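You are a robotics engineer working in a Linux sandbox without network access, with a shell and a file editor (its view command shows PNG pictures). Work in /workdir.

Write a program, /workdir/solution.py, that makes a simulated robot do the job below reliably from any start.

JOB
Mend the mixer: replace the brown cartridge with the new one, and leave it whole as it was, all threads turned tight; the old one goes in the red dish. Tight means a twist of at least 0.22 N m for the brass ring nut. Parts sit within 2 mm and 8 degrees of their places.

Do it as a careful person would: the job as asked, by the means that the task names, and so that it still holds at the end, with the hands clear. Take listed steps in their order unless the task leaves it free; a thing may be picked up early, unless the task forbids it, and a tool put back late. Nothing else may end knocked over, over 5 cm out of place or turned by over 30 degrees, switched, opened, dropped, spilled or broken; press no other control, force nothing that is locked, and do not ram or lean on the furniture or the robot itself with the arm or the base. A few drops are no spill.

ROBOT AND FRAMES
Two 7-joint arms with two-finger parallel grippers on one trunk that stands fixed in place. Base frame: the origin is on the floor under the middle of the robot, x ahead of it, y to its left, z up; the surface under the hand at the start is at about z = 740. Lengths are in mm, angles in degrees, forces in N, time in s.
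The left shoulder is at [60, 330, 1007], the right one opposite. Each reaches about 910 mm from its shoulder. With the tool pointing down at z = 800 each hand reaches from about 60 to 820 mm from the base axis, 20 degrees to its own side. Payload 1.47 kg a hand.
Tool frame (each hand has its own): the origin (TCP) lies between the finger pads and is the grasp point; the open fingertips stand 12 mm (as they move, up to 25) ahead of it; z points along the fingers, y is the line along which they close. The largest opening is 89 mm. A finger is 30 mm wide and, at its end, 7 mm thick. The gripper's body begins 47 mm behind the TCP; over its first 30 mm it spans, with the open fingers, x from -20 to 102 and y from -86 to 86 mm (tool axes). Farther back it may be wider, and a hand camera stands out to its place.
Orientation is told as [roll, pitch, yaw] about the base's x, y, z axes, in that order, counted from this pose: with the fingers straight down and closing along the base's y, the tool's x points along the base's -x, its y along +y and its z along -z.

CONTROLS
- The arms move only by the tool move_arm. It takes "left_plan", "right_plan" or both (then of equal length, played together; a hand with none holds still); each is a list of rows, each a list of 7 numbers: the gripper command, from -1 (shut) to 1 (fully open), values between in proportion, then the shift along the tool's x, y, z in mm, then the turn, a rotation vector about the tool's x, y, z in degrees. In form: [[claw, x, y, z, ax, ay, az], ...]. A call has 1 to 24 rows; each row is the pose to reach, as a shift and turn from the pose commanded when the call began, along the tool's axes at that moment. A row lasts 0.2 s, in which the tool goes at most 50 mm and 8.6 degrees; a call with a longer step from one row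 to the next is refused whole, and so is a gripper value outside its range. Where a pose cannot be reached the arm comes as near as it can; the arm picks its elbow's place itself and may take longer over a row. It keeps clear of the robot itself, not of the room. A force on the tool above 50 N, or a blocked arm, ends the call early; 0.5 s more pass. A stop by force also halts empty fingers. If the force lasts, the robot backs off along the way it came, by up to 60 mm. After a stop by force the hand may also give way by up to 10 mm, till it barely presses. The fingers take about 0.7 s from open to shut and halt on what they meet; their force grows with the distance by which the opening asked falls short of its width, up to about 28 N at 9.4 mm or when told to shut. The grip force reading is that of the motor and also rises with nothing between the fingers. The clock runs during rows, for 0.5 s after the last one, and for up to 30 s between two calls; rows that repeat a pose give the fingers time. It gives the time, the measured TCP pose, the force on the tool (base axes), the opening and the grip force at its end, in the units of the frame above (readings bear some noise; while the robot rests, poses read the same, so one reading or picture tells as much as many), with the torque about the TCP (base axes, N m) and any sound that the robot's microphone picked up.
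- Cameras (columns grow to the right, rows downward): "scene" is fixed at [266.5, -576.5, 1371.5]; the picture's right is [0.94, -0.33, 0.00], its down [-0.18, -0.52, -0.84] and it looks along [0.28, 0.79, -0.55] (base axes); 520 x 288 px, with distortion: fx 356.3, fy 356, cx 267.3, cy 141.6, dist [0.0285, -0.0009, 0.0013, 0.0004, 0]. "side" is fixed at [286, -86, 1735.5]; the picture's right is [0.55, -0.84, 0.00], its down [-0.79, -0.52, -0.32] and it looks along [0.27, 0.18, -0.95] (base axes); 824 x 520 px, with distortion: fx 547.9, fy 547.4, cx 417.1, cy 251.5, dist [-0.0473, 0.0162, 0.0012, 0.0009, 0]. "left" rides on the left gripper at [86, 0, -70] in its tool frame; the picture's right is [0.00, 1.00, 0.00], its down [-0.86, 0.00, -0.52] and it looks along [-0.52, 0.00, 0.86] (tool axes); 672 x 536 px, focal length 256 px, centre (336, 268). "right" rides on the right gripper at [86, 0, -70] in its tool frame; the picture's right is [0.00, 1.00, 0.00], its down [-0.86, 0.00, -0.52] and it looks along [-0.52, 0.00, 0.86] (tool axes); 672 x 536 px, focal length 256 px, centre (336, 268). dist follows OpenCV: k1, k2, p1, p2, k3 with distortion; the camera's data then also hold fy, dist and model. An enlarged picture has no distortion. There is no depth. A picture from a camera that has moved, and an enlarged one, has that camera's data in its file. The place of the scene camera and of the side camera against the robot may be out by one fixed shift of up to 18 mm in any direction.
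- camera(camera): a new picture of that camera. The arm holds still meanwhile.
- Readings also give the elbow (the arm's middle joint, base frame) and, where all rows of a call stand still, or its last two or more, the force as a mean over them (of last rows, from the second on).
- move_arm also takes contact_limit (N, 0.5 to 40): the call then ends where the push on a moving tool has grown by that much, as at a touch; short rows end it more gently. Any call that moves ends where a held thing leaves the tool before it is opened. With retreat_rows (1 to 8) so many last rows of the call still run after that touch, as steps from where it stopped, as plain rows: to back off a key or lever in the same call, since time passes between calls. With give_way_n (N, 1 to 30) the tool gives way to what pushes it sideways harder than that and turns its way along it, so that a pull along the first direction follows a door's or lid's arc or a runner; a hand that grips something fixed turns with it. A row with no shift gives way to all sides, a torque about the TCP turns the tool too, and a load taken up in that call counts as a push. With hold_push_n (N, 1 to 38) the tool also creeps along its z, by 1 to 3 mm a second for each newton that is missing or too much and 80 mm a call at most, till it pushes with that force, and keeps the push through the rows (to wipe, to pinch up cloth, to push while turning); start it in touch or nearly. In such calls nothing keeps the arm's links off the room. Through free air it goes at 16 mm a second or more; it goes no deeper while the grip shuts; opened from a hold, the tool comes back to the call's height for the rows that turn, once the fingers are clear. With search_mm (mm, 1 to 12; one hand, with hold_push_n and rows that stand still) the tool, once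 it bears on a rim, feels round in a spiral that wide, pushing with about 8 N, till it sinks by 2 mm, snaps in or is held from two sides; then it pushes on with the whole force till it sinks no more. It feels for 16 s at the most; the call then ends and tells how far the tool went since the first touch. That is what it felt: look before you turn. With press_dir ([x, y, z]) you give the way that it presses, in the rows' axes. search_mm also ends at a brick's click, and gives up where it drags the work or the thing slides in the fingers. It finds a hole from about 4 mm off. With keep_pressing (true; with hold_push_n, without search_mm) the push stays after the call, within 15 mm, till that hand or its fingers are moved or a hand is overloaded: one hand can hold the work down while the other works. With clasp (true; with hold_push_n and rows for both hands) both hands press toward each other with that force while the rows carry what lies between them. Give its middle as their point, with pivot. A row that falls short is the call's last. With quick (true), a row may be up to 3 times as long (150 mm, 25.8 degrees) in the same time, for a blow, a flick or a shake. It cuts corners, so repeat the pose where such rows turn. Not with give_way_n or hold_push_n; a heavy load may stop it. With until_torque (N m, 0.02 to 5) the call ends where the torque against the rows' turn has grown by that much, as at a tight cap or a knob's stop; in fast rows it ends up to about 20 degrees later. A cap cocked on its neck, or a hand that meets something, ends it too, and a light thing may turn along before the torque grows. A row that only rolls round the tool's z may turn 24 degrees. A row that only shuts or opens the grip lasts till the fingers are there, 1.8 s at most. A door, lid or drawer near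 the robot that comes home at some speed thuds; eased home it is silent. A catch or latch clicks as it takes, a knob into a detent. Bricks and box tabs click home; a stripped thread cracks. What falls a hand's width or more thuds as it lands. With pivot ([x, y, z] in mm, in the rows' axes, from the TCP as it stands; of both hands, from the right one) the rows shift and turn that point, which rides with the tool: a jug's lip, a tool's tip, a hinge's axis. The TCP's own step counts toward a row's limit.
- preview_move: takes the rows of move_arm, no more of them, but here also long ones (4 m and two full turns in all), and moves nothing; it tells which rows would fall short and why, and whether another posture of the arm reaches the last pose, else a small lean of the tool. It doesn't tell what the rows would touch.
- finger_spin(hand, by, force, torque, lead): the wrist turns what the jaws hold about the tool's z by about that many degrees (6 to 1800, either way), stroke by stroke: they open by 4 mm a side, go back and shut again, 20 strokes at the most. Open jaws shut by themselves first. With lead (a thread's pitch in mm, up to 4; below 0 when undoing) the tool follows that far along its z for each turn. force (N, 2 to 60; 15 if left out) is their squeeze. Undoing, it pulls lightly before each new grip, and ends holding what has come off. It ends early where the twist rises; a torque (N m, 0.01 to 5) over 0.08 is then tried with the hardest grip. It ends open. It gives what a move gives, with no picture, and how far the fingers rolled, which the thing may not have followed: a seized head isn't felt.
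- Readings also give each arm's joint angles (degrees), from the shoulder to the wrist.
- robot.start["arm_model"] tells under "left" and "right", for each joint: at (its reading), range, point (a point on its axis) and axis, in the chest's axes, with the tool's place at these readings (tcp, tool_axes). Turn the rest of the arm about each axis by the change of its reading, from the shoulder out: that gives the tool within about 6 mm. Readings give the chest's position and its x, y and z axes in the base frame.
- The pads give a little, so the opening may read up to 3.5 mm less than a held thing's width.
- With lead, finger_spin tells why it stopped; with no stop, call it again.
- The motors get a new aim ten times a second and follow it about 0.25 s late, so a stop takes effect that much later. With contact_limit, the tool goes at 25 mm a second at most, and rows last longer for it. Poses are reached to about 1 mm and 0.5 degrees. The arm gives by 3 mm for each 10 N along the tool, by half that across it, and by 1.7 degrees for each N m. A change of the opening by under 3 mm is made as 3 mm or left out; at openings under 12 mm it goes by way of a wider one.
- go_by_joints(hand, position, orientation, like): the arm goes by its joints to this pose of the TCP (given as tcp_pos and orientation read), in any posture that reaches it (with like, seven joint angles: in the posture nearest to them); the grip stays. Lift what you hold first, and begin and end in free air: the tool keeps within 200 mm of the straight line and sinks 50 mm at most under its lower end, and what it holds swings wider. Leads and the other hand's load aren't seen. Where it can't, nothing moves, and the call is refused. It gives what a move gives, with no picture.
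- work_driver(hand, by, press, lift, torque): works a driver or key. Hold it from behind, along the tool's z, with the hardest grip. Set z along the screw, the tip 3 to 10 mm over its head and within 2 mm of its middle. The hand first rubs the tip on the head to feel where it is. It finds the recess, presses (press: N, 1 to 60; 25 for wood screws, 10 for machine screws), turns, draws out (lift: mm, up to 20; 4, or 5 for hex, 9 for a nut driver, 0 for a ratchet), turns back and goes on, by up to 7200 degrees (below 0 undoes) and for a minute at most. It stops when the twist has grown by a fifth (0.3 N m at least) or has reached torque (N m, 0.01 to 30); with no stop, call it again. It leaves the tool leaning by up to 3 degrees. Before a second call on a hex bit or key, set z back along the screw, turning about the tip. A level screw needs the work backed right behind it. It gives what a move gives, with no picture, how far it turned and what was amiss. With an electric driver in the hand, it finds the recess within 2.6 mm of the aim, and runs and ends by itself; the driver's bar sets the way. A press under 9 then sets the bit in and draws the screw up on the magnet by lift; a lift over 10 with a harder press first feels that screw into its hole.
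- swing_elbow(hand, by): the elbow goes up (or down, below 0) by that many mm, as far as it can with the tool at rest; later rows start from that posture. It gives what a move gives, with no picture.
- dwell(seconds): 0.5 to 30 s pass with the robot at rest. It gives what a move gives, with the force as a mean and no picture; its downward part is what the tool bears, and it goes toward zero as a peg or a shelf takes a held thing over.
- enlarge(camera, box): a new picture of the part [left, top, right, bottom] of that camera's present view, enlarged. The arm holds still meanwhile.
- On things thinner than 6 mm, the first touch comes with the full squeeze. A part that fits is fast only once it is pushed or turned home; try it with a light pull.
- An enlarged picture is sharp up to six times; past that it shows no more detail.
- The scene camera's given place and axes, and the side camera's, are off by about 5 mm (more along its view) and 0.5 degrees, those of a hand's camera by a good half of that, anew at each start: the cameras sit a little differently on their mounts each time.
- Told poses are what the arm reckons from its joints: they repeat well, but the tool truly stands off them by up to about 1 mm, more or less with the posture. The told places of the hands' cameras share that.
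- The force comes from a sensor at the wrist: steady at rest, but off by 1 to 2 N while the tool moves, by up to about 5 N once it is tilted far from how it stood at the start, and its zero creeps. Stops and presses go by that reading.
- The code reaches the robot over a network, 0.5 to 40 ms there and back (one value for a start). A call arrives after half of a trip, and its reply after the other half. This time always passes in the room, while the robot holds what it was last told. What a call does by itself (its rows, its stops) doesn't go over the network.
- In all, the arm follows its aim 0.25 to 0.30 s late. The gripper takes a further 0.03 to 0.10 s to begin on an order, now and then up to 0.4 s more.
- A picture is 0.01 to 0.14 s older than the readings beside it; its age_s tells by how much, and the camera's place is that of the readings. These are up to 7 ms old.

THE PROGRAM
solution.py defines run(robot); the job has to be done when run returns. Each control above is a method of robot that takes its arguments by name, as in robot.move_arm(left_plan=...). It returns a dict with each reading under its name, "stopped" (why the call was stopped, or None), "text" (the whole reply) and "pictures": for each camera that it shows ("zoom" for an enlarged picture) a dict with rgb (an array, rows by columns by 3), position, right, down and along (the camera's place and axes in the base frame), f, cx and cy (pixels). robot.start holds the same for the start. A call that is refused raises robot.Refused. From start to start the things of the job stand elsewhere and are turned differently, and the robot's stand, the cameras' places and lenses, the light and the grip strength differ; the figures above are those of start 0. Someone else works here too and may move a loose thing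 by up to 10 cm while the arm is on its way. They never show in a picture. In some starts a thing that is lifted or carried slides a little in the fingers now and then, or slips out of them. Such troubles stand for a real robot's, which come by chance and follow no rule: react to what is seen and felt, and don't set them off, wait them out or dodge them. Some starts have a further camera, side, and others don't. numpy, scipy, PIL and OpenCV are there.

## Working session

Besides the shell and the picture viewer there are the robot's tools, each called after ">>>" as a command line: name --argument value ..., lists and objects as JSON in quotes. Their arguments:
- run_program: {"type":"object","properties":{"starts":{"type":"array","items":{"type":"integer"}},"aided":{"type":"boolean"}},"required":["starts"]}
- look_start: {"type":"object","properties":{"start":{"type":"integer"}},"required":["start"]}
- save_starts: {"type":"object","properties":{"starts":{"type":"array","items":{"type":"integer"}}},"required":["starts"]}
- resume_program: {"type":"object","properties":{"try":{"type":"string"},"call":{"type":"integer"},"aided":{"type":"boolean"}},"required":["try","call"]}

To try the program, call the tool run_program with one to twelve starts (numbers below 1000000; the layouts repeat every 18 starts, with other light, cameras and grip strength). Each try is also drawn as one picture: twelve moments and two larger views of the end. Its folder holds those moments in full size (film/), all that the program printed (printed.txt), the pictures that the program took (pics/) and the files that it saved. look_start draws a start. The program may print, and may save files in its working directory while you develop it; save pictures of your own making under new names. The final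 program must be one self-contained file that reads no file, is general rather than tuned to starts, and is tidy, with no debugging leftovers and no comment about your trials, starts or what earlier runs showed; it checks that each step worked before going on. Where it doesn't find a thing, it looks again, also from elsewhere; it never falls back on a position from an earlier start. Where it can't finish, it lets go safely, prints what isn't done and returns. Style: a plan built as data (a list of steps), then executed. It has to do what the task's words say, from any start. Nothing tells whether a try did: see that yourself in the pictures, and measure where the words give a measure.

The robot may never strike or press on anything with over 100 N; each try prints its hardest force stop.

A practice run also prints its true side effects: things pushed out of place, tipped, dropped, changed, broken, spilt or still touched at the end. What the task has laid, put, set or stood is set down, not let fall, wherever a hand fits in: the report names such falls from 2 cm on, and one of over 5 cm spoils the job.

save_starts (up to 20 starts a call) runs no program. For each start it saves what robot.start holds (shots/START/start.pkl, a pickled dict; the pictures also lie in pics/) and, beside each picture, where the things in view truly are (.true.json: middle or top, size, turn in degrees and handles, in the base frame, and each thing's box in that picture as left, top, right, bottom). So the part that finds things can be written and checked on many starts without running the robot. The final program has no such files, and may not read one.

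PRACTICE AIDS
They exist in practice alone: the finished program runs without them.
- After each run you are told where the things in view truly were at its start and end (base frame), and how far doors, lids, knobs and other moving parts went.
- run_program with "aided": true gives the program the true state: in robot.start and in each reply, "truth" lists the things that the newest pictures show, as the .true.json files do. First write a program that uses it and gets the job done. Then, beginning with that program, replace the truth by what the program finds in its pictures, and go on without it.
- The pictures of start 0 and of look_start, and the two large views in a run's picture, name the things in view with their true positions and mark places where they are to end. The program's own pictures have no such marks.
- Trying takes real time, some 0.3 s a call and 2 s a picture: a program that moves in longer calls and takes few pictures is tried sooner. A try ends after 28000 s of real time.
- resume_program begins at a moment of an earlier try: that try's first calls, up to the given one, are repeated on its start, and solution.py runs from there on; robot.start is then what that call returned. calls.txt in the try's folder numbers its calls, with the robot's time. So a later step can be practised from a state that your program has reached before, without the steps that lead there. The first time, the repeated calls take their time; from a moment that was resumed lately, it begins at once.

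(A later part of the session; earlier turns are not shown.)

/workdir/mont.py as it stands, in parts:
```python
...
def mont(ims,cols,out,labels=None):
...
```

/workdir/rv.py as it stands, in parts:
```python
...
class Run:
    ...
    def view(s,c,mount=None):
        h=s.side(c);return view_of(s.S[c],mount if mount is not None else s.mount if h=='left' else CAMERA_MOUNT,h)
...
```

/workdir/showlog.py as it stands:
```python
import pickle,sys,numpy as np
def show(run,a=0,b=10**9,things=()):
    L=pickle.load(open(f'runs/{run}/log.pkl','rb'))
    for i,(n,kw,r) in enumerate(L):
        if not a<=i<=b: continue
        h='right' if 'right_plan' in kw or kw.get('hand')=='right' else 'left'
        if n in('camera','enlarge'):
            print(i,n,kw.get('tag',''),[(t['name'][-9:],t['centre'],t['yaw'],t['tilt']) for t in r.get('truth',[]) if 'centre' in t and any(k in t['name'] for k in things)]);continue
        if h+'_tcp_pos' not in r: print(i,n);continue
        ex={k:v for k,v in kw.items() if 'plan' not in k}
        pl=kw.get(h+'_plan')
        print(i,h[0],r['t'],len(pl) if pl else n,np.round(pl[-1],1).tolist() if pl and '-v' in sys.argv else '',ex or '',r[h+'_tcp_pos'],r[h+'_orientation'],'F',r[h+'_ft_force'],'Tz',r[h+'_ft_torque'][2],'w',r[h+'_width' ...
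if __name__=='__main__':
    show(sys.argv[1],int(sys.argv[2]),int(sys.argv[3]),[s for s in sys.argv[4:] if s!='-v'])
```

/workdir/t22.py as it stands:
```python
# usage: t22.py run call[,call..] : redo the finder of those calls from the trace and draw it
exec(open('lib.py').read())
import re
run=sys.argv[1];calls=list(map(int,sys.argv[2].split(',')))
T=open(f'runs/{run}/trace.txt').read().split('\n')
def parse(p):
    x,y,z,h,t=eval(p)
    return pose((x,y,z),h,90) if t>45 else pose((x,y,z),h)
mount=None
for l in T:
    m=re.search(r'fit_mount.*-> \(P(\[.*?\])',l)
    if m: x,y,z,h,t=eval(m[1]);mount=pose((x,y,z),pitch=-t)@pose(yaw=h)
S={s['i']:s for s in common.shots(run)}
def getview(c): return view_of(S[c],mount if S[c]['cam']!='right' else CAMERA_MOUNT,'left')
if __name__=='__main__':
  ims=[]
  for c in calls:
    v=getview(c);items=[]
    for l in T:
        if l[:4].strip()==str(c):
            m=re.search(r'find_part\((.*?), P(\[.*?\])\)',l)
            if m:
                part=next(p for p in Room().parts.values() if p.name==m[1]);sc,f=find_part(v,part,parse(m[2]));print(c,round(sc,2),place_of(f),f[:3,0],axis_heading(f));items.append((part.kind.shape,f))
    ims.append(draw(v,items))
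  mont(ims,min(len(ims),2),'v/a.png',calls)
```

```bash
cd /workdir; cat src/g1_scout.py src/h_job.py
```

```text
# ---------------------------------------------------------------- moving and looking

SPREAD = 22.0             # how much wider than a part the jaws open,
NARROW_SPREAD = 9.0       # and how much where other things stand close by
LIFT = 35.0               # how high a part is lifted off the table before it is carried
LOWEST_VIEW = 42.0        # a camera that is nearer to the table than this cannot tell distances on it
MOUNT_SLACK = 16.0        # how far a hand camera may sit from its place, along its view
SHOVE = 30.0              # how far a part is pushed out of a tight place
SHOVE_LEANS = list(itertools.product((0, -10), (0, -20, 20)))
DOT_VIEWS = [((0, 0, 83), 25), ((0, 0, 83), 115), ((0, 0, 83), 205), ((0, 0, 83), 295),
             ((-60, 40, 123), 205), ((-60, 40, 123), 115)]


def fit_mount(sightings, dots, mount):
    """The camera's pose on the hand, near mount, and the dots' shift that agree best with the dots' pixels."""
    def misses(values):
        found = []
        for view, pixels in sightings:
            view.mount = moved(mount, values[:3], values[3:6])
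            found.append((view.project(dots + np.c_[values[6:].reshape(2, 2), (0, 0)]) - pixels) / view.scale(dots[0]))
        return np.r_[np.ravel(found) / 0.2, values[:3] / 2.5, values[3:6] / 0.3]

    fit = least_squares(misses, np.zeros(10), loss='soft_l1', f_scale=2)
    return moved(mount, fit.x[:3], fit.x[3:6]), fit.x[6:].reshape(2, 2).mean(0), np.abs(fit.fun).max()


class Scout:
    """Brings the hands where they are wanted and finds things with their cameras."""

    def __init__(self, robot):
        self.robot = robot
        self.left, self.right = self.arms = Arm(robot, 'left'), Arm(robot, 'right')
        self.active = self.left
        self.room = Room()

    def bulk(self, arm, *openings):
        points = hand_points(arm.opening, *openings)
        return np.vstack([points, apply(arm.hold, part_points(arm.held.kind))]) if arm.held else points

    def route(self, arm, goal, points):
        """The corners of the lowest way up, across and down that is clear of everything."""
        start, end = arm.stance(arm.aim, arm.wrist), arm.stance(goal)
        if self.room.tap is None:
            return [start, end]
        least = self.room.gaps([arm.aim, goal], points, arm.held).min()
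        ways = []
        lowest = np.median([start[2], end[2], CRUISE]) if max(start[2], end[2]) > CRUISE else max(start[2], end[2])
        for height, inward in itertools.product(lowest + np.arange(0, 200, 20), (0, 90)):
            up, down = (np.r_[stance[:2], height, stance[3:]] for stance in (start, end))
            middle = (up + down) / 2
            middle[:3] -= level(arm.bearing(middle), inward)
            corners = [start, up, middle, down, end]
            gaps = [self.room.gaps([arm.aim] * (leg == 0) + arm.sweep(*corners[leg:leg + 2], 12, 6), points, arm.held)
                    for leg in range(4)]
            across = min(gaps[1].min(), gaps[2].min())
            ways.append((min(across - 10, min(gaps[0].min(), gaps[3].min()) - min(least, 0) + 2), corners))
            if ways[-1][0] >= 0:
                break
        spare, corners = best(ways)
        if spare < -10:
            raise Trouble('there is no clear way for the hand')
        return corners

    def travel(self, arm, goal, opening=None):
        """Go to the goal through free air; the other hand makes room first."""
        other = self.right if arm is self.left else self.left
        if goal is not arm.rest and apart(other.aim, other.rest) > 20:
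            self.travel(other, other.rest)
        if goal is not arm.rest and arm.wound_up and not arm.held:
            self.unwind(arm)
        self.active = arm
        corners = self.route(arm, goal, self.bulk(arm, opening or arm.opening))
        if opening:
            arm.claw = 2 * opening / MAX_OPENING - 1
        legs = [arm.sweep(start, end, 36, 7.5) for start, end in zip(corners, corners[1:])
                if np.abs(end - start).max() > 0.05]
        stopped = arm.play([tool for leg in legs for tool in leg + leg[-1:]] or [goal])
        self.check_hold(arm)
        if stopped:
            raise Trouble(f'the {arm.side} hand was stopped on its way')
        if differ(arm.tool, goal, 2.5, 1.2):
            arm.settle(goal)
        if differ(arm.tool, goal, 3, 2):
            arm.aim, arm.full_stretch = arm.tool, arm.full_stretch - 3
            if goal is not arm.rest:
                self.unwind(arm)
            raise Trouble(f'the {arm.side} hand fell short')

    def unwind(self, arm):
        self.travel(arm, arm.rest)
        arm.unfold()

    def check_hold(self, arm):
        """Notice a part that has left the fingers; only a cartridge has a thin end that it may hang by."""
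        if arm.held and not arm.holds():
            arm.grip(0)
            if arm.opening < (5 if arm.held.kind is CARTRIDGE_KIND else arm.width - 10):
                part, arm.held = arm.held, None
                part.last_place = place_of(arm.tool @ arm.hold)
                arm.grip(arm.width)
                raise Trouble(f'the {part.name} slipped out of the fingers')

    def lookout(self, point, wrist, arms):
        """An arm, and a pose from which its camera sees the point past the fingers."""
        points = hand_points(MAX_OPENING)
        for arm in arms:
            outward = level(arm.bearing(point) - 90)
            tools = [moved(arm.upright(point, wrist), turn=outward * lean) @ pose((0, 0, -distance))
                     for lean in range(0, 41, 8) for distance in (190, 230)]
            for tool, strain, gap in zip(tools, arm.strain(np.array(tools)), self.room.gaps(tools, points)):
                if np.isfinite(strain) and gap > 15:
                    return arm, tool
        return None

    def overviews(self, places, arms=None):
        """Arms that look at the places, each from several sides in turn, nearest guesses first."""
        sides = (30, 120, 300, 210)
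        order = sorted(itertools.product(range(len(places)), range(len(sides))), key=sum)
        for place, side in order:
            point = np.r_[places[place][:2], BOARD + 20]
            found = self.lookout(point, sides[side], arms or self.arms)
            if found:
                self.travel(*found, MAX_OPENING)
                yield found[0], point

    def round_the_tap(self):
        return list(apply(self.room.tap, [(-20, 160, 0), (20, -160, 0), (140, 0, 0), (0, 320, 0)]))

    def find_work(self):
        """Find the board, which tells about where the tap is."""
        views = [arm.view(self.robot.start['pictures'][arm.side]) for arm in self.arms]
        score, board = best(find_board(view) for view in views)
        for arm in (self.right, self.left):
            arm.unfold()
        for place in ((450, 150, 1130), (450, -50, 1130), (450, 350, 1130), (600, 150, 1080)):
            if score > SURE:
                break
            self.travel(self.left, self.left.upright(place, 25))
            score, board = find_board(self.left.look())
        if score < SURE:
            raise Trouble('the work board is not to be seen')
        room = self.room
        room.board, room.tap = board, board @ pose((-22, 0, RIM - BOARD))
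        for key in ('lever', 'dome', 'nut', 'old'):
            room.parts[key].pose = raised(room.tap, room.parts[key].kind.seat)

    def find_tap(self, arm, slack=0):
        """Find the tap's block from some way off; with slack, its size tells how far back the camera sits."""
        for _ in self.overviews([place_of(self.room.tap)], [arm]):
            view = arm.look()
            score, frame = find_flat(view, BLOCK, self.room.tap, 120, 24, slack)
            if score > 0.65:
                ahead = (RIM - frame[2, 3]) / view.camera[2, 2]
                arm.mount = arm.mount @ pose((0, 0, ahead))
                return self.room.move_tap(moved(frame, view.camera[:3, 2] * ahead))
        raise Trouble('the tap is not to be seen')

    def sight_tap(self):
        """Find the tap with each camera; the job can do without the right one's sight of it."""
        with contextlib.suppress(Trouble):
            self.find_tap(self.right, MOUNT_SLACK)
        self.find_tap(self.left, MOUNT_SLACK)

    def hover(self, shift, wrist):
        """Hold the open left hand at this shift from the tap's mouth."""
        arm = self.left
        self.travel(arm, arm.within_reach(arm.upright(place_of(self.room.tap) + shift, wrist)), MAX_OPENING)

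    def calibrate(self):
        """Measure how the left camera sits on its hand, from several views of the lever's dots."""
        arm, room, lever = self.left, self.room, self.room.parts['lever']
        sightings, mount = [], arm.mount
        for shift, wrist in DOT_VIEWS:
            self.hover(shift, wrist)
            view = arm.look_closely(apply(lever.pose, (0, 0, 26)), 36)
            score, frame = find_seated(view, LEVER, lever.pose, 360, rise=4, reach=12)
            if score > SURE:
                frame = view.refine(DOT_RINGS, frame, (5, 5, 0.01, 0.01, 0.01, 5), reaches=(1, 0.7, 0.5, 0.5))
                sightings.append((view, view.project(apply(frame, DOTS))))
                arm.mount, shift, worst = fit_mount(sightings, apply(lever.pose, DOTS), mount)
                room.move_tap(moved(room.tap, (*shift, 0)))
        if len(sightings) < 4 or worst > 4:
            arm.mount = mount
            self.find_tap(arm, MOUNT_SLACK)
            raise Trouble('the views of the lever do not agree')

    def inspect_tap(self):
        """Measure the tap and the part that is uppermost on it, from above and with an empty hand."""
        arm, room = self.left, self.room
        top = room.stack()[-1] if room.stack() else None
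        for wrist in (25, 25, 115, 205):
            self.hover((0, 0, 83), wrist)
            score, block = find_flat(arm.look(), BLOCK, room.tap, 12, 6)
            if score < SURE:
                self.find_tap(arm)
                continue
            room.move_tap(block)
            view = arm.look_closely(place_of(room.tap) + (0, 0, 28 if top else 0), 38)
            score, frame = find_on_tap(view, top, room.tap)
            if score > SURE and apart(frame, arm.tool) < 5:
                room.move_tap(pose((*frame[:2, 3], RIM), heading(block)))
                if top:
                    top.pose = frame
                return view
        if top:
            top.pose, top.last_place = None, place_of(room.tap)
        raise Trouble(f'the {top.name if top else "mouth"} is not seen in its place on the tap')

    def see(self, arm, part, guess):
        """A close look for a part at a guessed pose, or for a ring the other way round; gives a score and a pose."""
        view = arm.look_closely(apply(guess, (0, 0, part.kind.height / 2)), 52)
        hits = [find_part(view, part, guess)]
        if hits[0][0] < CERTAIN and part.kind.attitudes > UPSIDE_DOWN:
            hits.append(find_part(view, part, guess @ part.kind.resting(UPSIDE_DOWN)))
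        return best(hits)

    def confirm(self, arm, part):
        """Whether the part is about where it should be; if not, it counts as missing."""
        score, frame = self.see(arm, part, part.pose)
        part.last_place, part.pose = place_of(part.pose), frame if score > LIKELY else None
        return score > LIKELY

    def look_round(self, part, views):
        """Search for the part from these views; tells whether it was found."""
        for arm, point in views:
            score, frame = self.search(arm, part, point)
            if SURE < score <= CERTAIN:
                looks = itertools.islice(self.overviews([place_of(frame) + (70, 0, 0), place_of(frame)]), 3)
                hits = [self.see(other, part, frame) for other, _ in looks]
                score, frame = best(hits) if hits and np.mean([hit[0] for hit in hits]) > LIKELY else (0, None)
            if score > SURE:
                part.pose = frame
                return True
        return False

    def search(self, arm, part, point):
        """The best match for the part round the point that the arm looks at."""
        view, hits = arm.look(), []
        for how in (STANDING, LYING)[:part.kind.attitudes]:
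            for guess in candidates(view, part, how, point, self.room):
                hits.append(self.see(arm, part, guess))
                if hits[-1][0] > CERTAIN:
                    return hits[-1]
        return best(hits)

    def fell_on_tap(self, part):
        """Whether a dropped part is seen to have fallen into its place on the tap."""
        part.pose = raised(self.room.tap, part.kind.rest)
        try:
            self.inspect_tap()
        except Trouble:
            part.pose = None
        return part.pose is not None

    def see_dish(self, arm):
        score, frame = find_dish(arm.look(), self.room.board)
        if score > SURE:
            self.room.dish = frame
        return score > SURE

    def locate_dish(self):
        last = [] if self.room.dish is None else [place_of(self.room.dish)]
        if not any(self.see_dish(arm) for arm, _ in self.overviews(last + self.round_the_tap())):
            raise Trouble('the red dish is not to be seen')


# ---------------------------------------------------------------- the job

TIGHT = 0.34              # N m, with a margin over what the job asks for
SNAP_FORCE = 30.0
GIVE = 0.22               # mm for each N by which a pressing hand yields sideways
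PAST_STEM = 28.0          # at this opening the fingertips bear on the dome, either side of the stem
NUDGES = [(0, 0, 0), (0, 0, 0)] + [(*level(angle, radius)[:2], turn) for radius in (0.6, 1.2)
                                   for angle, turn in zip(range(0, 720, 120), (0, 2.5, -2.5) * 2)]


class Job(Handler):
    """The steps of the job.  Each can be run again after a mishap and then does what is left of it."""

    def seat(self, part):
        """The part's target on the tap; the lever goes the way that the stem is turned."""
        room = self.room
        along = room.parts['new'].pose if part.kind is LEVER_KIND else room.tap
        return [(0, pose(place_of(room.tap) + (0, 0, part.kind.rest), heading(along)))]

    def dish_places(self, _):
        shifts = grid(span(10, 10), span(5, 5), [DISH_FLOOR - BOARD])
        return [(2 * math.hypot(*shift[:2]), self.room.dish @ pose(shift, yaw))
                for shift in shifts for yaw in range(0, 360, 10)]

    def stand_ready(self, part):
        self.make_ready(part, self.seat)

    def take_off(self, part):
        self.locate(part)
        if self.room.over_tap(part.pose):
            self.put(self.fetch(part, self.parking), self.parking)
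            self.locate(part)

    def discard(self, part):
        for _ in range(3):
            self.locate(part)
            if not self.room.over_tap(part.pose):
                self.locate_dish()
                if not self.confirm(self.active, part):
                    continue
                if self.room.in_dish(part):
                    return
            self.put(self.fetch(part, self.dish_places), self.dish_places, self.see_dish)
        raise Trouble(f'the {part.name} is not in the dish')

    def fit(self, part):
        """Put the part on the tap, as far as it goes without force."""
        self.locate(part)
        if not self.room.over_tap(part.pose):
            view = self.inspect_tap()
            if part.kind is LEVER_KIND:
                self.measure_stem(view)
            self.insert(self.fetch(part, self.seat))
        self.inspect_tap()

    def measure_stem(self, view):
        cartridge = self.room.parts['new']
        score, frame = find_seated(view, STEM, cartridge.pose, 90)
        if score > SURE and abs(wrap(heading(frame) - heading(self.room.tap))) < 6:
            cartridge.pose = frame

    def insert(self, arm):
        part, kind, room = arm.held, arm.held.kind, self.room
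        seat = self.seat(part)[0][1]

        def over(height, nudge=(0, 0, 0)):
            return moved(seat, (*nudge[:2], height - kind.rest), (0, 0, nudge[2])) @ inverse(arm.hold)

        def check_fit(most_slide=np.inf):
            slide = apply(inverse(arm.hold), (0, 0, fingertip(arm.width)))[2] - kind.tips
            if slide > most_slide or not self.best_target(arm, [(0, seat)]):
                raise Trouble(f'the {part.name} has slid too far in the fingers')

        check_fit(most_slide=8)
        self.travel(arm, over(kind.clear + 8))
        self.look_in_hand(arm)
        check_fit()
        score, block = find_flat(arm.look(), BLOCK, room.tap, 100, 15)
        if score > 0.65 and apart(block, room.tap) > 4:
            raise Trouble('the tap has been moved')
        arm.settle(over(kind.clear + 8), 1.2)
        blocked = arm.touch(over(kind.gate), 5, 4)
        for nudge in [] if blocked else NUDGES:
            self.check_hold(arm)
            arm.line(over(kind.gate, nudge))
            arm.settle(over(kind.gate, nudge), 0.5)
            short = self.lower(arm, over(kind.rest), 2.2)
            if short < -8:
                break
            if short < 2.2:
                return self.release(arm, seat)
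            arm.touch(raised(arm.aim, over(kind.gate)[2, 3] - arm.aim[2, 3]), kind.pull, 3)
            self.look_in_hand(arm)
        self.check_hold(arm)
        part.pose = arm.tool @ arm.hold
        self.lift(arm, part, RIM + kind.clear + 8 - part.pose[2, 3])
        raise Trouble(f'the {part.name} does not go onto the tap')

    def screw_on(self, nut):
        self.fit(nut)
        arm, start = self.left, self.nut_grasp(nut, 330)
        self.travel(arm, arm.within_reach(raised(start, self.rise(nut))), nut.kind.width + SPREAD)
        tight = not arm.touch(start, 5, 5) and any(self.tighten(nut) for _ in range(7))
        self.let_go(arm, nut)
        self.inspect_tap()
        if not tight or nut.pose[2, 3] > RIM + nut.kind.seat + 2.5:
            self.take_off(nut)
            raise Trouble(f'the {nut.name} did not run down its thread')

    def tighten(self, nut):
        """One stroke of the wrist, slow once the nut begins to bear; tells whether it is tight."""
        arm = self.left
        idle = self.regrip_nut(nut, 330)
        creeping, twists = 0, [0.0] * 8
        while (left := arm.posture(arm.aim)[1] - 25) > 2:
            if creeping or max(twists[-3:]) > 0.14:
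                creeping = max(creeping - 1, 0)
                self.turn_nut(nut, -1.5, 1.5)
            elif self.turn_nut(nut, -min(left, 105), 4.5, until_torque=0.12):
                creeping = 12
            twists.append(arm.twist - idle)
            if np.mean(twists[-3:]) > TIGHT or np.mean(twists[-8:]) > TIGHT - 0.06:
                return True
        return False

    def snap_on(self, part):
        """Put a cover on and press it home with the fingertips."""
        self.fit(part)
        arm = self.left
        arm.grip(PAST_STEM if part.kind is DOME_KIND else 0)
        home = RIM + part.kind.seat + part.kind.height + fingertip(arm.opening)
        above = moved(arm.aim, (*(part.pose - arm.tool)[:2, 3], 0))
        arm.line(above)
        idle, arm.heard = arm.force, ''
        arm.touch(raised(above, home - 4 - above[2, 3]), 3, 2.5)
        for _ in range(14):
            *sideways, push = arm.force - idle
            if 'snap' in arm.heard or push > SNAP_FORCE:
                break
            arm.line(moved(arm.aim, (*np.clip(GIVE * np.array(sideways), -1, 1), -2.5)))
        pressed = 'snap' in arm.heard or push > SNAP_FORCE and arm.tool[2, 3] < home + 1.5
        arm.line(above, 10)
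        part.pose = raised(part.pose, RIM + part.kind.seat - part.pose[2, 3])
        self.inspect_tap()
        if not pressed or arm.heard.rfind('pop') > arm.heard.rfind('snap'):
            self.take_off(part)
            raise Trouble(f'the {part.name} did not snap home')

    def free_hands(self):
        """Set down whatever a hand still holds."""
        for arm in self.arms:
            if arm.held:
                self.set_aside(arm)

    def withdraw(self):
        for arm in self.arms:
            self.travel(arm, arm.rest, MAX_OPENING)

    def carry_out(self, step):
        """Run a step until it works; gives what went wrong last if it never does."""
        for _ in range(step.tries):
            try:
                self.free_hands()
                step.action(self, *(self.room.parts[key] for key in step.parts))
                return None
            except (Trouble, self.robot.Refused) as trouble:
                print(f'{step.words}: {trouble}')
                reason = trouble
        return reason


@dataclass
class Step:
    words: str
    action: callable
    parts: tuple = ()
    tries: int = 6


PLAN = [
    Step('find the work board', Job.find_work, tries=2),
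    Step('find the tap', Job.sight_tap, tries=2),
    Step('measure how the left camera sits', Job.calibrate, tries=3),
    Step('find the red dish', Job.locate_dish, tries=2),
    Step('stand the new cartridge ready', Job.stand_ready, ('new',)),
    Step('pull off the lever', Job.take_off, ('lever',)),
    Step('pull off the dome', Job.take_off, ('dome',)),
    Step('unscrew the ring nut', Job.take_off, ('nut',)),
    Step('put the old cartridge in the dish', Job.discard, ('old',)),
    Step('set the new cartridge in', Job.fit, ('new',)),
    Step('screw the ring nut tight', Job.screw_on, ('nut',)),
    Step('snap the dome on', Job.snap_on, ('dome',)),
    Step('snap the lever on', Job.snap_on, ('lever',)),
    Step('see that the old cartridge is in the dish', Job.discard, ('old',)),
]
LAST_STEP = Step('take the hands away', Job.withdraw, tries=3)


def run(robot):
    job = Job(robot)
    for number, step in enumerate(PLAN):
        if job.carry_out(step):
            print('Not done: ' + '; '.join(step.words for step in PLAN[number:]) + '.')
            break
    else:
        print('The mixer is mended and the old cartridge is in the dish.')
    job.carry_out(LAST_STEP)
```

```bash
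cd /workdir; cat src/g2_hand.py
```

```text
# ---------------------------------------------------------------- taking and setting down

def lying_grips(kind):
    """Widths and fingertip frames for a lying part: round its body, or clear of its foot so as to stand it up."""
    for lean, roll in itertools.product(span(57, 3), span(24, 6)):
        (cos, sin, _), (upright, aslant, _) = level(lean), level(abs(roll))
        for width, gap in ((kind.width, 3.5), (2 * kind.radius, 3.5), (2 * kind.radius, 10)):
            corner = (kind.radius - gap - (width / 2 + 12) * aslant) / upright
            depth = corner - 15 * abs(sin)
            middle = kind.lowest + 9 if width == kind.width else kind.bulk[0][4] / 2
            along = kind.lowest + 1 + 15 * cos if width == kind.width else middle - depth * sin / cos
            overlap = (middle - along) * sin + depth * cos
            if corner > 4 and overlap > -1 and (lean >= 0 or width > kind.width):
                for spin in (0, 180):
                    yield width, pose((0, 0, kind.radius), roll=roll) @ pose((along, 0, -depth), pitch=lean), spin


def standing_grips(kind, steepest, least=0):
    for lean, spin in itertools.product(span(steepest, 4), kind.spins):
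        height = max(kind.tips, kind.lowest + 15 * abs(math.sin(math.radians(lean))), least)
        yield kind.width, pose((0, 0, height), spin, lean), 180


def slanting_grips(kind):
    """Grips with one corner of the fingertips at the foot of a ring's wall, from which it can be tipped over."""
    for lean, spin, camera in itertools.product(range(33, 58, 3), kind.spins, (0, 180)):
        yield kind.width, pose((0, 0, kind.lowest + 1), spin, lean) @ pose((-15, 0, 0)), camera


def grasps(kind, frame, for_tap=False):
    """The ways to take a part: for each width between the jaws, the hand's poses over the part's footing."""
    if attitude(frame) == LYING:
        grips = lying_grips(kind)
    elif attitude(frame) == UPSIDE_DOWN:
        grips = itertools.chain(standing_grips(kind, 24), slanting_grips(kind))
    elif not for_tap:
        grips = standing_grips(kind, 44)
    elif kind is CARTRIDGE_KIND:
        grips = standing_grips(kind, 32)
    else:
        grips = standing_grips(kind, 24, RIM + 2.5 - frame[2, 3] if kind is NUT_KIND and frame[2, 3] > RIM - 20 else 0)
    found = {}
    for width, tips, spin in grips:
        found.setdefault(width, []).append(tips @ tool_pose((0, 0, fingertip(width)), spin))
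    return {width: np.array(ways) for width, ways in found.items()}


@dataclass
class Move:
    cost: float
    arm: Arm
    width: float
    hold: np.ndarray
    target: np.ndarray
    spread: float = SPREAD


class Handler(Scout):
    """Takes parts and sets them down.  Targets are lists of (cost, pose of the part)."""

    def locate(self, part):
        """Search for the part if it is missing; one that was lost high up may be on the tap."""
        last = [] if part.last_place is None else [part.last_place]
        aloft = (any(place[2] > RIM - 45 for place in last)
                 and all(other.kind.seat < part.kind.seat for other in self.room.stack()))
        if part.pose is not None or aloft and self.fell_on_tap(part):
            return
        views = self.overviews(last + self.round_the_tap())
        if self.look_round(part, itertools.islice(views, 3)):
            return
        if aloft and self.unperch(part):
            self.locate(part)
        elif not self.look_round(part, views):
            raise Trouble(f'the {part.name} is not to be seen')

    def unperch(self, part):
        """Feel whether a dropped part has stuck half way onto the tap; if so, take it off and set it down."""
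        arm, kind = self.left, part.kind
        perch = raised(self.room.tap, kind.gate - 7)
        self.hover((0, 0, 83), 30)
        above, arm.width = arm.aim, 2 * kind.radius
        if not arm.touch(arm.upright((*perch[:2, 3], max(perch[2, 3], RIM) + 4 + fingertip(arm.width)), 30), 4, 4):
            arm.grip(arm.width - 12)
        if not arm.holds():
            arm.grip(MAX_OPENING)
            arm.line(above, 20)
            return False
        arm.grip(0)
        part.pose = perch
        self.lift(arm, part, RIM + kind.clear + 8 - perch[2, 3])
        self.set_aside(arm)
        return True

    def strain(self, arm, tools, leeway=0.0):
        """The arm's strain in these poses and a little above them."""
        worst = np.maximum(arm.strain(tools, leeway), arm.strain(raised(tools, 50), leeway))
        return worst + 0.02 * arm.posture(tools)[1]

    def crowding(self, tools, part, width, at, spread=SPREAD):
        """How tight it is for the hand to take or leave the part; infinite where it does not fit."""
        points = carried(tools, hand_points(width, width + spread))
        gap = self.room.thing_gap(points, part, self.room.over_tap(at)).min(-1)
        fits = (gap >= -2) & (self.room.floor_gap(points).min(-1) >= 0)
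        return np.where(fits, np.interp(gap, [-2, 3, 15], [40, 12, 0]) + SPREAD - spread, np.inf)

    def easiest(self, arm, part, width, starts, holds, costs, targets, leeway=0.0):
        """The move that brings the part from one of the hand's starts to a target with the least effort."""
        if not len(holds) or not targets:
            return None
        frames = np.array([frame for _, frame in targets])
        tools = (frames[None] @ inverse(holds)[:, None]).reshape(-1, 4, 4)
        costs = np.add.outer(costs, [cost for cost, _ in targets]).ravel() + self.strain(arm, tools, leeway)
        costs += 0.1 * np.abs(arm.winding(tools) - np.repeat(arm.winding(starts), len(frames)))
        lowest = (tools[:, 2, :3] @ hand_corners(width).T).min(1) + tools[:, 2, 3] + leeway
        costs[lowest < np.tile(self.room.floor(frames[:, :3, 3]), len(holds))] = np.inf
        order, move = np.argsort(costs), None
        for batch in np.array_split(order[:2400], 60):
            if not len(batch) or costs[batch[0]] >= (move.cost if move else np.inf):
                break
            total = costs[batch] + self.crowding(raised(tools[batch], leeway), part, width, frames[0])
            if total.min() < (move.cost if move else np.inf):
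                hold, target = divmod(batch[total.argmin()], len(frames))
                move = Move(total.min(), arm, width, holds[hold], frames[target])
        return move

    def choose(self, part, targets):
        """The easiest way to bring the part to a target in one go; only the left hand works on the tap."""
        room, moves = self.room, []
        on_tap = room.over_tap(part.pose) or any(room.over_tap(frame) for _, frame in targets)
        if on_tap and attitude(part.pose) != STANDING:
            return None
        choices = grasps(part.kind, part.pose, on_tap).items()
        for arm, (width, ways) in itertools.product(self.arms[:1 if on_tap else 2], choices):
            tools = part.kind.footing(part.pose) @ ways
            tools = tools[np.isfinite(self.strain(arm, tools))]
            for spread in (SPREAD, NARROW_SPREAD):
                costs = self.strain(arm, tools) + self.crowding(tools, part, width, part.pose, spread)
                starts, costs = tools[np.isfinite(costs)], costs[np.isfinite(costs)] + 10 * (arm is self.right)
                move = self.easiest(arm, part, width, starts, inverse(starts) @ part.pose, costs, targets)
                if move:
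                    moves.append(replace(move, spread=spread))
        return min(moves, key=lambda move: move.cost, default=None)

    def best_target(self, arm, targets):
        """The easiest move to a target for the part as it is held now."""
        return self.easiest(arm, arm.held, arm.width, arm.tool[None], arm.hold[None], [0], targets, leeway=3.5)

    def board_places(self):
        return apply(self.room.board, grid(span(75, 25), span(237.5, 25), [0]))

    def parking(self, part):
        """Targets on the board where the left hand can take the part again from straight above."""
        places = [place for place in self.board_places()
                  if np.isfinite(self.strain(self.left, self.left.upright(place + (0, 0, 65), 180)))]
        if part.kind is LEVER_KIND:
            frames = [pose(place, yaw) for place in places for yaw in range(0, 360, 15)]
            return self.room.free_spots(part, frames)[:300]
        spots = self.room.free_spots(part, [pose(place) for place in places])[:16]
        return [(cost, frame @ pose(yaw=yaw)) for cost, frame in spots for yaw in range(0, 360, 20)]

    def as_held(self, arm):
        """Targets on the board for the held part, turned just as it is."""
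        frame = arm.tool @ arm.hold
        frame = moved(frame, (*-frame[:2, 3], -apply(arm.tool, self.bulk(arm))[:, 2].min()))
        spots = self.room.free_spots(arm.held, [moved(frame, place) for place in self.board_places()])
        return [(cost + 200, spot) for cost, spot in spots]

    def turning_places(self, part, how):
        """Targets on the board, in this attitude, where the part can be taken so as to tip it up."""
        kind, room = part.kind, self.room
        centred = kind.centred(how)
        frames = [pose(place, yaw) @ centred for place in self.board_places()[::3]
                  for yaw in (range(0, 360, 20) if how == LYING else [0])]
        frames = [frame for frame in frames if (room.floor(apply(frame, [(0, 0, -8), (0, 0, 38)])) == BOARD).all()]
        ways = grasps(kind, centred)[kind.width]
        ways = ways[(lean_of(ways) > 42) & (np.abs(ways[:, 2, 1]) < 0.01)]
        targets = []
        for cost, frame in room.free_spots(part, frames)[:150]:
            tools = kind.footing(frame) @ ways
            tools = tools[np.isfinite(self.strain(self.left, tools))]
            effort = self.strain(self.left, tools) + self.crowding(tools, part, kind.width, frame)
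            if np.isfinite(effort).any() and differ(frame, part.pose, 20, 15):
                targets.append((cost + effort.min(), frame))
        if attitude(part.pose) == LYING:
            return targets
        return [(cost, frame @ pose(yaw=spin)) for cost, frame in sorted(targets, key=lambda target: target[0])[:16]
                for spin in kind.spins]

    def stopovers(self, part):
        """What can be moved where to make the part easier to take: the part itself, or its neighbours."""
        yield part, self.parking(part)
        for how in range(LYING, attitude(part.pose) + 1):
            yield part, self.turning_places(part, how)
        loose = [other for other in self.room.parts.values() if other is not part and other.pose is not None
                 and not self.room.over_tap(other.pose) and apart(other.pose, part.pose) < 130]
        for other in sorted(loose, key=lambda other: apart(other.pose, part.pose)):
            yield other, [place for place in self.parking(other) if apart(place[1], other.pose) > 40]

    def make_ready(self, part, targets):
        """Rearrange things until one move can bring the part to a target; gives that move."""
        for _ in range(8):
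            self.locate(part)
            move = self.choose(part, targets(part))
            if move:
                return move
            for thing, places in self.stopovers(part):
                move = self.choose(thing, places)
                if move:
                    if self.pick(thing, move):
                        self.put(move.arm, lambda _: places)
                    self.locate(thing)
                    break
            else:
                self.shove(part)
        raise Trouble(f'the {part.name} cannot be brought into a good position')

    def shoves(self, part):
        """Ways to push a part toward the open with one finger, as (merit, (arm, the hand's start and end)))."""
        room, kind, points = self.room, part.kind, hand_points(MAX_OPENING)
        body = apply(part.pose, part_points(replace(kind, bulk=kind.bulk[:1])))
        foot = np.r_[body.mean(0)[:2], kind.footing(part.pose)[2, 3]]
        steps = [surface for surface in room.surfaces() if surface.top > foot[2] + 6]
        for yaw in range(0, 360, 10):
            shifts = np.outer((0, 0.3, 0.6, 1), level(yaw, SHOVE))
            track = (apply(part.pose, part_points(kind)) + shifts[:, None]) * (1, 1, 0) + (0, 0, BOARD)
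            gaps = np.min([room.thing_gap(track, part)] + [step.aside(track) + 10 for step in steps], axis=(0, 2))
            if gaps[-1] < gaps.max() or np.ptp(room.floor(foot + 1.4 * shifts)) > 0:
                continue
            finger = pose(foot + level(yaw, min((body - foot) @ level(yaw)) - 4) + (0, 0, 11), yaw)
            for arm, spin, aside, (pitch, roll) in itertools.product(self.arms, (90, -90), (-10, 0, 10), SHOVE_LEANS):
                start = (finger @ pose((0, aside, 0), 0, pitch, roll)
                         @ tool_pose((MAX_OPENING / 2, 0, fingertip(MAX_OPENING)), spin))
                tools = np.array([start, moved(start, shifts[-1])])
                if np.isfinite(self.strain(arm, tools)).all():
                    clear = min(room.gaps(tools[:1], points)[0], room.gaps(tools[1:], points, part)[0], -1.5)
                    if clear > -3.5:
                        yield gaps[-1] + 5 * clear - 0.2 * (lean_of(start) + abs(aside)), (arm, tools)

    def shove(self, part):
        """Push a part out of a place where the jaws do not fit round it."""
        way = None if self.room.over_tap(part.pose) else best(self.shoves(part))[1]
        if way is None:
            raise Trouble(f'no hand can get at the {part.name}')
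        (arm, (start, end)), thought, rise = way, part.pose, self.rise(part)
        self.travel(arm, raised(start, rise), MAX_OPENING)
        if self.confirm(arm, part) and not differ(thought, part.pose, 4, 9):
            arm.settle(moved(raised(start, rise), place_of(part.pose - thought)))
            if not arm.touch(raised(arm.aim, -rise), 4, 4):
                arm.touch(moved(arm.aim, place_of(end - start)), 6, 4)
            arm.line(raised(arm.aim, rise))
            part.pose = None

    def fetch(self, part, targets):
        """Take the part so that it can go to one of its targets; gives the arm that holds it."""
        for _ in range(5):
            move = self.make_ready(part, targets)
            if self.pick(part, move):
                return move.arm
        raise Trouble(f'the {part.name} does not keep its place')

    def pick(self, part, move):
        """Take and lift the part; False if it turns out not to be where it was thought to be."""
        arm, kind, room = move.arm, part.kind, self.room
        on_tap, thought = room.over_tap(part.pose), part.pose
        rise = self.rise(part)

        def grasp():
            return part.pose @ inverse(move.hold)

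        def as_thought():
            if on_tap or (arm.tool @ arm.mount)[2, 3] < kind.footing(thought)[2, 3] + LOWEST_VIEW:
                return True
            return self.confirm(arm, part) and not differ(thought, part.pose, 8, 9)

        if on_tap:
            self.inspect_tap()
        self.travel(arm, raised(grasp(), rise), move.width + move.spread)
        if not as_thought():
            return False
        arm.settle(raised(grasp(), rise), 1.2)
        if arm.touch(grasp(), 5, 5) or not as_thought():
            arm.line(raised(arm.aim, rise))
            return False
        arm.settle(grasp())
        self.take_hold(arm, part, move.width)
        if on_tap and kind is NUT_KIND:
            self.unscrew(part)
        self.lift(arm, part, RIM + kind.clear + 8 - part.pose[2, 3] if on_tap else LIFT)
        return True

    def take_hold(self, arm, part, width):
        arm.width = width
        arm.grip(0)
        if not arm.holds():
            self.let_go(arm, part)
            if not self.room.over_tap(part.pose):
                part.pose = None
            raise Trouble(f'the jaws missed the {part.name}')

    def rise(self, part):
        """How far over its grasp the hand is clear of the part."""
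        if self.room.over_tap(part.pose):
            return RIM + 58 - max(part.pose[2, 3] + part.kind.tips, RIM + 2.5)
        return 13 + 2 * part.kind.radius if attitude(part.pose) == LYING else 14 + part.kind.height - part.kind.tips

    def lift(self, arm, part, height):
        arm.model = part.kind.seen_as(part.pose)
        arm.held, arm.hold, part.pose = part, inverse(arm.tool) @ part.pose, None
        top = arm.within_reach(raised(arm.aim, height))
        for _ in range(4):
            stopped = arm.touch(top, part.kind.pull, 4)
            self.check_hold(arm)
            if not stopped:
                return self.look_in_hand(arm)
        self.release(arm)
        raise Trouble(f'the {part.name} does not come free')

    def look_in_hand(self, arm):
        """See how the part sits in the fingers; tells whether it was seen."""
        expected = arm.tool @ arm.hold
        view = arm.look_closely(apply(expected, (0, 0, arm.model.height * 0.6)), 45)
        score, frame = find_in_hand(view, arm.model, expected)
        if score > LIKELY:
            arm.hold = inverse(arm.tool) @ frame
        return score > LIKELY

    def lower(self, arm, tool, enough):
        """Lower the held part until it bears; gives the height by which it stays over the tool pose."""
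        for _ in range(6):
            before = arm.tool[2, 3]
            arm.touch(raised(arm.aim, tool[2, 3] - 11 - arm.aim[2, 3]), 3, 2.5)
            self.check_hold(arm)
            short = arm.tool[2, 3] - tool[2, 3]
            if short < enough or before - arm.tool[2, 3] < 0.7:
                break
        return short

    def let_go(self, arm, part):
        arm.grip(arm.width + SPREAD)
        arm.aim = arm.tool
        arm.line(arm.within_reach(raised(arm.aim, self.rise(part))), 20)

    def release(self, arm, frame=None):
        part, arm.held = arm.held, None
        part.pose = arm.tool @ arm.hold if frame is None else frame
        self.let_go(arm, part)

    def put(self, arm, targets, watch=lambda arm: None):
        """Set the held part down at the easiest of its targets; watch looks at the place on arrival.

        A place where the part bears too soon is given up.  After two such, it is the part that hangs low.
        """
        part, refused, target = arm.held, [], None
        for _ in range(8):
            places = [place for place in targets(part) if all(apart(place[1], other) > 30 for other in refused)]
            near = [place for place in places if target is not None and not differ(place[1], target, 6, 10)]
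            move = self.best_target(arm, near)
            if move:
                tool = move.target @ inverse(arm.hold)
                arm.line(raised(tool, LIFT))
                if -10.5 < self.lower(arm, tool, 4) < (4 if len(refused) < 2 else np.inf):
                    self.release(arm, self.room.settled(part.kind, move.target))
                    return self.confirm(arm, part)
                arm.line(raised(tool, LIFT), 10)
                refused.append(target)
                continue
            move = self.best_target(arm, places)
            if not move:
                break
            target = move.target
            self.travel(arm, raised(target @ inverse(arm.hold), LIFT))
            self.look_in_hand(arm)
            watch(arm)
        raise Trouble(f'the {part.name} cannot be set down where it should go')

    def set_aside(self, arm):
        self.put(arm, lambda part: self.parking(part) + self.as_held(arm))

    def nut_grasp(self, nut, wrist):
        """The left hand on two opposite corners of the nut, with the wrist turned about that far."""
        tips = max(nut.pose[2, 3] + nut.kind.tips, RIM + 2.5)
        tool = self.left.upright((*nut.pose[:2, 3], tips + fingertip(nut.kind.width)), wrist)
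        return moved(tool, turn=(0, 0, wrap(heading(nut.pose) - heading(tool), nut.kind.period)))

    def regrip_nut(self, nut, wrist):
        """Open, turn the wrist back and shut again; gives the twist that is read with open jaws."""
        arm, goal = self.left, self.nut_grasp(nut, wrist)
        start, end = arm.stance(arm.aim, arm.wrist), arm.stance(goal)
        arm.grip(nut.kind.width + 14)
        arm.roll(end[5] - start[5], goal[2, 3] - arm.aim[2, 3], 20)
        arm.line(goal)
        arm.settle(goal)
        idle = arm.twist
        self.take_hold(arm, nut, nut.kind.width)
        return idle

    def turn_nut(self, nut, angle, step, **limits):
        """Turn the nut counter-clockwise, following its thread; tells why the turn stopped early, if it did."""
        arm, before = self.left, heading(self.left.tool)
        stopped = arm.roll(angle, THREAD_PITCH * angle / 360, step, **limits)
        turned = angle / 2 + wrap(heading(arm.tool) - before - angle / 2)
        height = np.clip(nut.pose[2, 3] + THREAD_PITCH * turned / 360, RIM + nut.kind.seat, RIM + nut.kind.rest)
        nut.pose = pose((*nut.pose[:2, 3], height), heading(nut.pose) + turned)
        return stopped

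    def unscrew(self, nut):
        """Turn the nut, stroke by stroke, until it follows a light pull."""
        arm = self.left
        for _ in range(8):
            if nut.pose[2, 3] > RIM + nut.kind.rest - 1.5:
                low, before = arm.aim, arm.tool[2, 3]
                arm.line(raised(low, 3.5))
                if arm.tool[2, 3] - before > 2.1:
                    nut.pose = raised(nut.pose, arm.tool[2, 3] - before)
                    return
                arm.line(low)
            self.regrip_nut(nut, 30)
            self.turn_nut(nut, 20, 5)
            self.turn_nut(nut, 280, 14)
        self.let_go(arm, nut)
        raise Trouble(f'the {nut.name} does not come off its thread')
```

```bash
cd /workdir; cat dev_slip.py t28.py; ls runs/029_start1 runs/029_start1/film; python showlog.py 029_start1 50 75 | cut -c1-200
```

```text
_slips = {}
_play = Arm.play
def _slip_play(arm, poses, **limits):
    if 'rng' not in _slips: _slips['rng'] = np.random.default_rng(int(abs(np.sum(arm.robot.start['pictures']['left']['rgb'][::7, ::7], dtype=np.int64))))
    rng = _slips['rng']
    if not arm.held or limits or len(poses) < 8 or _slips.get(arm.held.name, 0) >= 1 or rng.random() > 0.6:
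        return _play(arm, poses, **limits)
    _slips[arm.held.name] = 1
    k = int(rng.integers(0, len(poses) - 3))
    if k > 8:
        if _play(arm, poses[:k - 8]): return 'stopped'
        poses, k = poses[k - 8:], 8
    rows = []
    for i, change in enumerate(inverse(arm.aim) @ np.array(poses[:k + 3])):
        rows.append([arm.claw if i < k else min(1, 2 * (arm.width + 16) / MAX_OPENING - 1), *place_of(change).round(3).tolist(), *Rotation.from_matrix(change[:3, :3]).as_rotvec(degrees=True).round(3).tolist()])
    _note('DROP %s at %s' % (arm.held.name, _fmt(poses[k] @ arm.hold)))
    arm.reading = arm.robot.move_arm(**{arm.side + '_plan': rows})
    arm.aim = arm.tool
    return 'slip'
Arm.play = _slip_play
# t28.py run calls : montage of pictures
import sys
run,calls=sys.argv[1:3];sys.argv=['',run,calls]
exec(open("t22.py").read().split("if __name__")[0])
mont([draw(getview(c),[]) for c in calls],min(2,len(calls)),'v/a.png',calls)
runs/029_start1:
calls.txt
film
film.png
log.pkl
pics
printed.txt
solution.py
trace.txt

runs/029_start1/film:
00_0s.png
01_39s.png
02_89s.png
03_140s.png
04_192s.png
05_304s.png
06_420s.png
07_650s.png
08_770s.png
09_908s.png
10_1122s.png
11_1306s.png
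50 l 128.3 1   [675.6, 39.4, 939.5] [0.1, -4.0, 15.2] F [-0.5, -0.2, 0.0] Tz -0.01 w 66.8  
51 l 130.3 7  {'contact_limit': 5} [675.5, 38.7, 906.6] [0.3, -4.1, 15.1] F [-0.4, 0.1, 0.0] Tz -0.01 w 66.8  
52 l 131.3 1   [674.6, 40.1, 905.5] [-0.1, -3.8, 15.2] F [-0.5, 0.1, -0.2] Tz 0.01 w 66.8  
53 l 132.1 1   [675.6, 39.6, 906.5] [-0.2, -3.9, 15.2] F [-0.4, -0.2, -0.1] Tz 0.01 w 66.8  
54 l 133.8 2   [676.0, 39.5, 907.3] [-0.3, -4.2, 15.2] F [-0.5, -0.1, 0.0] Tz 0.0 w 44.5  pop
55 l 135.9 8  {'contact_limit': 16} [676.0, 39.2, 937.9] [-0.3, -4.2, 15.2] F [-0.2, 0.6, -1.1] Tz -0.01 w 44.5  
56 enlarge  []
57 l 139.5 8   [720.7, 203.6, 957.5] [-0.7, -3.9, 26.9] F [-0.7, -0.3, -0.1] Tz 0.01 w 60.8  thud
58 l 140.9 2   [720.8, 203.8, 957.5] [-0.3, -4.2, 26.9] F [-0.4, -0.1, 0.2] Tz 0.01 w 0.0  
59 l 142.3 2   [720.8, 203.8, 957.5] [-0.3, -4.2, 26.9] F [-0.5, -0.1, 0.1] Tz 0.01 w 44.5  
60 l 144.9 10   [677.1, 40.8, 939.0] [0.3, 0.2, -0.1] F [-0.5, 0.1, -0.1] Tz 0.0 w 88.7  
61 camera  []
62 enlarge  []
63 l 146.8 4   [677.1, 40.8, 939.0] [0.3, 0.2, -0.1] F [-0.5, 0.0, -0.1] Tz 0.0 w 88.7  
64 camera  []
65 enlarge  []
66 l 150.8 14   [676.6, 40.2, 939.9] [0.0, -0.3, 90.0] F [-0.3, -0.1, -0.5] Tz 0.0 w 88.7  
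67 camera  []
68 enlarge  []
69 l 155.4 16   [677.9, 40.0, 940.0] [-0.2, -0.2, 179.7] F [-0.9, -0.1, 0.0] Tz 0.01 w 88.7  
70 camera  []
71 enlarge  []
72 l 161.3 23   [718.7, 189.8, 958.9] [0.2, -0.3, 34.1] F [-0.9, 0.1, -0.3] Tz 0.0 w 88.7  
73 l 162.4 3   [722.7, 204.6, 959.6] [0.5, 0.0, 19.4] F [-0.7, 0.0, -0.1] Tz 0.0 w 88.7  
74 camera  []
75 enlarge  []
```

```bash
cd /workdir; cat rv.py; cat mont.py; for s in 1 3 6 10 11 12; do grep -n DROP runs/029_start$s/trace.txt | tail -1; done; for s in 1 3 6 10 11 12; do echo == $s; n=$(grep DROP runs/029_start$s/trace.txt | tail -1 | awk '{print $1}'); python showlog.py 029_start$s $((n+14)) $((n+40)) | grep -B1 camera | cut -c1-90 | head -12; done
```

```text
# helpers: views of a recorded run
exec(open('lib.py').read())
import re
class Run:
    def __init__(s,run):
        s.T=open(f'runs/{run}/trace.txt').read().split('\n');s.S={x['i']:x for x in common.shots(run)}
        s.mount=CAMERA_MOUNT
        for l in s.T:
            m=re.search(r'fit_mount.*-> \(P(\[.*?\])',l)
            if m: x,y,z,h,t=eval(m[1]);s.mount=pose((x,y,z),pitch=-t)@pose(yaw=h)
    def side(s,c):
        x=s.S[c];p=np.array(common.load_pic(x['file'])['position'])
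        return min(('left','right'),key=lambda h:np.linalg.norm(p-x['last'][h+'_tcp_pos']))
    def view(s,c,mount=None):
        h=s.side(c);return view_of(s.S[c],mount if mount is not None else s.mount if h=='left' else CAMERA_MOUNT,h)
    def lines(s,pat):
        for l in s.T:
            m=re.search(pat,l)
            if m: yield int(l[:4]),m
def parse(p):
    x,y,z,h,t=eval(p)
    return pose((x,y,z),h+180,180) if t>135 else pose((x,y,z),h,90) if t>45 else pose((x,y,z),h)
PARTS={p.name:p for p in Room().parts.values()}
import sys,cv2,numpy as np
def mont(ims,cols,out,labels=None):
    h=max(i.shape[0] for i in ims);w=max(i.shape[1] for i in ims)
    rows=(len(ims)+cols-1)//cols
    M=np.zeros((rows*h,cols*w,3),np.uint8)
    for k,i in enumerate(ims):
        i=np.ascontiguousarray(i).copy()
        if i.ndim==2: i=cv2.cvtColor(i,cv2.COLOR_GRAY2BGR)
        if labels: cv2.putText(i,str(labels[k]),(4,16),0,0.55,(0,255,255),2)
        r,c=divmod(k,cols);M[r*h:r*h+i.shape[0],c*w:c*w+i.shape[1]]=i
    cv2.imwrite(out,M)
if __name__=='__main__':
    out,cols,sc=sys.argv[1],int(sys.argv[2]),float(sys.argv[3])
    fs=sys.argv[4:]
    ims=[cv2.resize(cv2.imread(f),None,fx=sc,fy=sc,interpolation=cv2.INTER_AREA if sc<1 else cv2.INTER_CUBIC) for f in fs]
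    mont(ims,cols,out,[f.split('/')[-3][-10:]+'/'+f.split('/')[-1][:-4] if f.count('/')>1 else f for f in fs])
91:  56  135.9     DROP lever at P[703.8, 138.6, 928.9, -172.1, 0.1]
91:  52  129.7     DROP lever at P[546.2, -61.4, 928.9, -179.9, 0.2]
130:  83  166.3     DROP lever at P[579.6, 390.8, 929.4, -165.0, 0.0]
654: 473  886.2     DROP lever at P[628.2, 189.4, 929.0, -178.8, 0.0]
92:  55  130.7     DROP lever at P[673.4, 237.4, 928.7, 180.0, 0.0]
414: 291  635.9     DROP new cartridge at P[592.5, 65.0, 892.0, 180.0, 0.2]
== 1
70 camera  []
--
73 l 162.4 3   [722.7, 204.6, 959.6] [0.5, 0.0, 19.4] F [-0.7, 0.0, -0.1] Tz 0.0 w 88.7  
74 camera  []
--
80 l 170.7 16   [722.7, 205.1, 959.4] [0.1, -0.4, 109.4] F [-0.7, 0.1, 0.3] Tz 0.01 w 88.7
81 camera  []
--
87 l 180.4 22   [655.2, -89.6, 949.7] [-7.6, -13.8, -4.2] F [-0.6, -0.3, -0.1] Tz 0.03 w 8
88 camera  []
== 3
66 camera  []
--
69 l 156.2 6   [531.0, -87.1, 958.3] [-0.1, -0.1, -11.8] F [0.0, 0.2, 0.3] Tz 0.0 w 88.9  
70 camera  []
--
76 l 164.0 16   [530.3, -86.9, 958.8] [-0.1, 0.0, 78.3] F [0.0, 0.3, 0.1] Tz 0.0 w 88.9  
77 camera  []
--
83 l 172.9 18   [578.7, -152.0, 957.5] [-4.2, -7.1, -12.7] F [-0.1, 0.2, 0.4] Tz 0.0 w 88.
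84 camera  []
== 6
97 camera  []
--
100 l 192.7 2   [579.9, 390.4, 958.0] [0.0, 0.0, 36.7] F [-0.1, 0.0, 0.2] Tz -0.01 w 88.7 
101 camera  []
--
107 l 200.6 14   [579.8, 390.9, 957.8] [0.0, 0.2, 126.8] F [0.0, 0.3, 0.3] Tz -0.02 w 88.7
108 camera  []
--
114 l 210.0 22   [674.7, -7.7, 957.0] [-4.0, -6.8, 1.7] F [-0.3, 0.3, 0.3] Tz -0.01 w 88.7
115 camera  []
== 10
487 camera  []
--
490 l 912.1 5   [627.1, 189.3, 958.0] [0.0, 0.2, 15.7] F [-0.2, 0.3, 1.2] Tz 0.01 w 88.5  
491 camera  []
--
497 l 920.3 16   [626.9, 189.4, 958.1] [0.2, 0.2, 105.9] F [-0.1, -0.2, 1.5] Tz 0.0 w 88.5
498 camera  []
--
504 l 928.2 16   [644.1, 30.4, 958.3] [-0.1, 0.0, 2.7] F [-0.3, 0.1, 1.3] Tz 0.01 w 88.5  
505 camera  []
== 11
69 camera  []
--
71 l 153.6 16   [627.8, 39.6, 939.6] [-0.3, 0.0, 178.0] F [0.0, -0.1, 0.0] Tz 0.0 w 88.5  
72 camera  []
--
75 l 160.5 2   [674.0, 237.4, 959.0] [0.3, -0.2, 21.5] F [0.0, -0.2, 0.1] Tz 0.0 w 88.5  
76 camera  []
--
82 l 169.2 14   [674.2, 237.6, 959.2] [0.1, -0.3, 111.2] F [0.2, -0.2, 0.0] Tz 0.01 w 88.5
83 camera  []
--
89 l 179.2 22   [625.3, -103.8, 956.4] [-3.9, -6.8, -7.2] F [0.3, 0.0, 0.1] Tz 0.0 w 88.5 
== 12
305 camera  []
--
308 l 664.7 5   [603.6, 39.8, 958.7] [-0.2, -0.2, 1.7] F [0.1, -1.1, -0.2] Tz 0.0 w 88.9  
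309 camera  []
--
316 l 674.5 16   [603.8, 39.6, 958.6] [-0.2, 0.0, 91.6] F [0.1, -1.2, 0.0] Tz 0.0 w 88.9  
317 camera  []
--
323 l 683.9 20   [607.7, -136.2, 951.4] [-8.3, -14.1, -9.6] F [-0.1, -0.9, -0.1] Tz 0.06 w
324 camera  []
```

```bash
cd /workdir; cat > t44.py <<'E'
# t44.py run:call ... montage
import sys
from mont import mont
exec(open('rv.py').read())
ims=[];L=[]
for a in sys.argv[1:]:
    r,c=a.split(':');v=Run(r).view(int(c));ims.append(cv2.cvtColor(v.rgb.astype(np.uint8),cv2.COLOR_RGB2BGR));L.append(a)
mont(ims,3 if len(ims)>4 else 2,'v/a.png',L)
E
python t44.py 029_start1:74 029_start3:70 029_start6:101 029_start10:491 029_start11:76 029_start12:309
```

```text
(no output)
```

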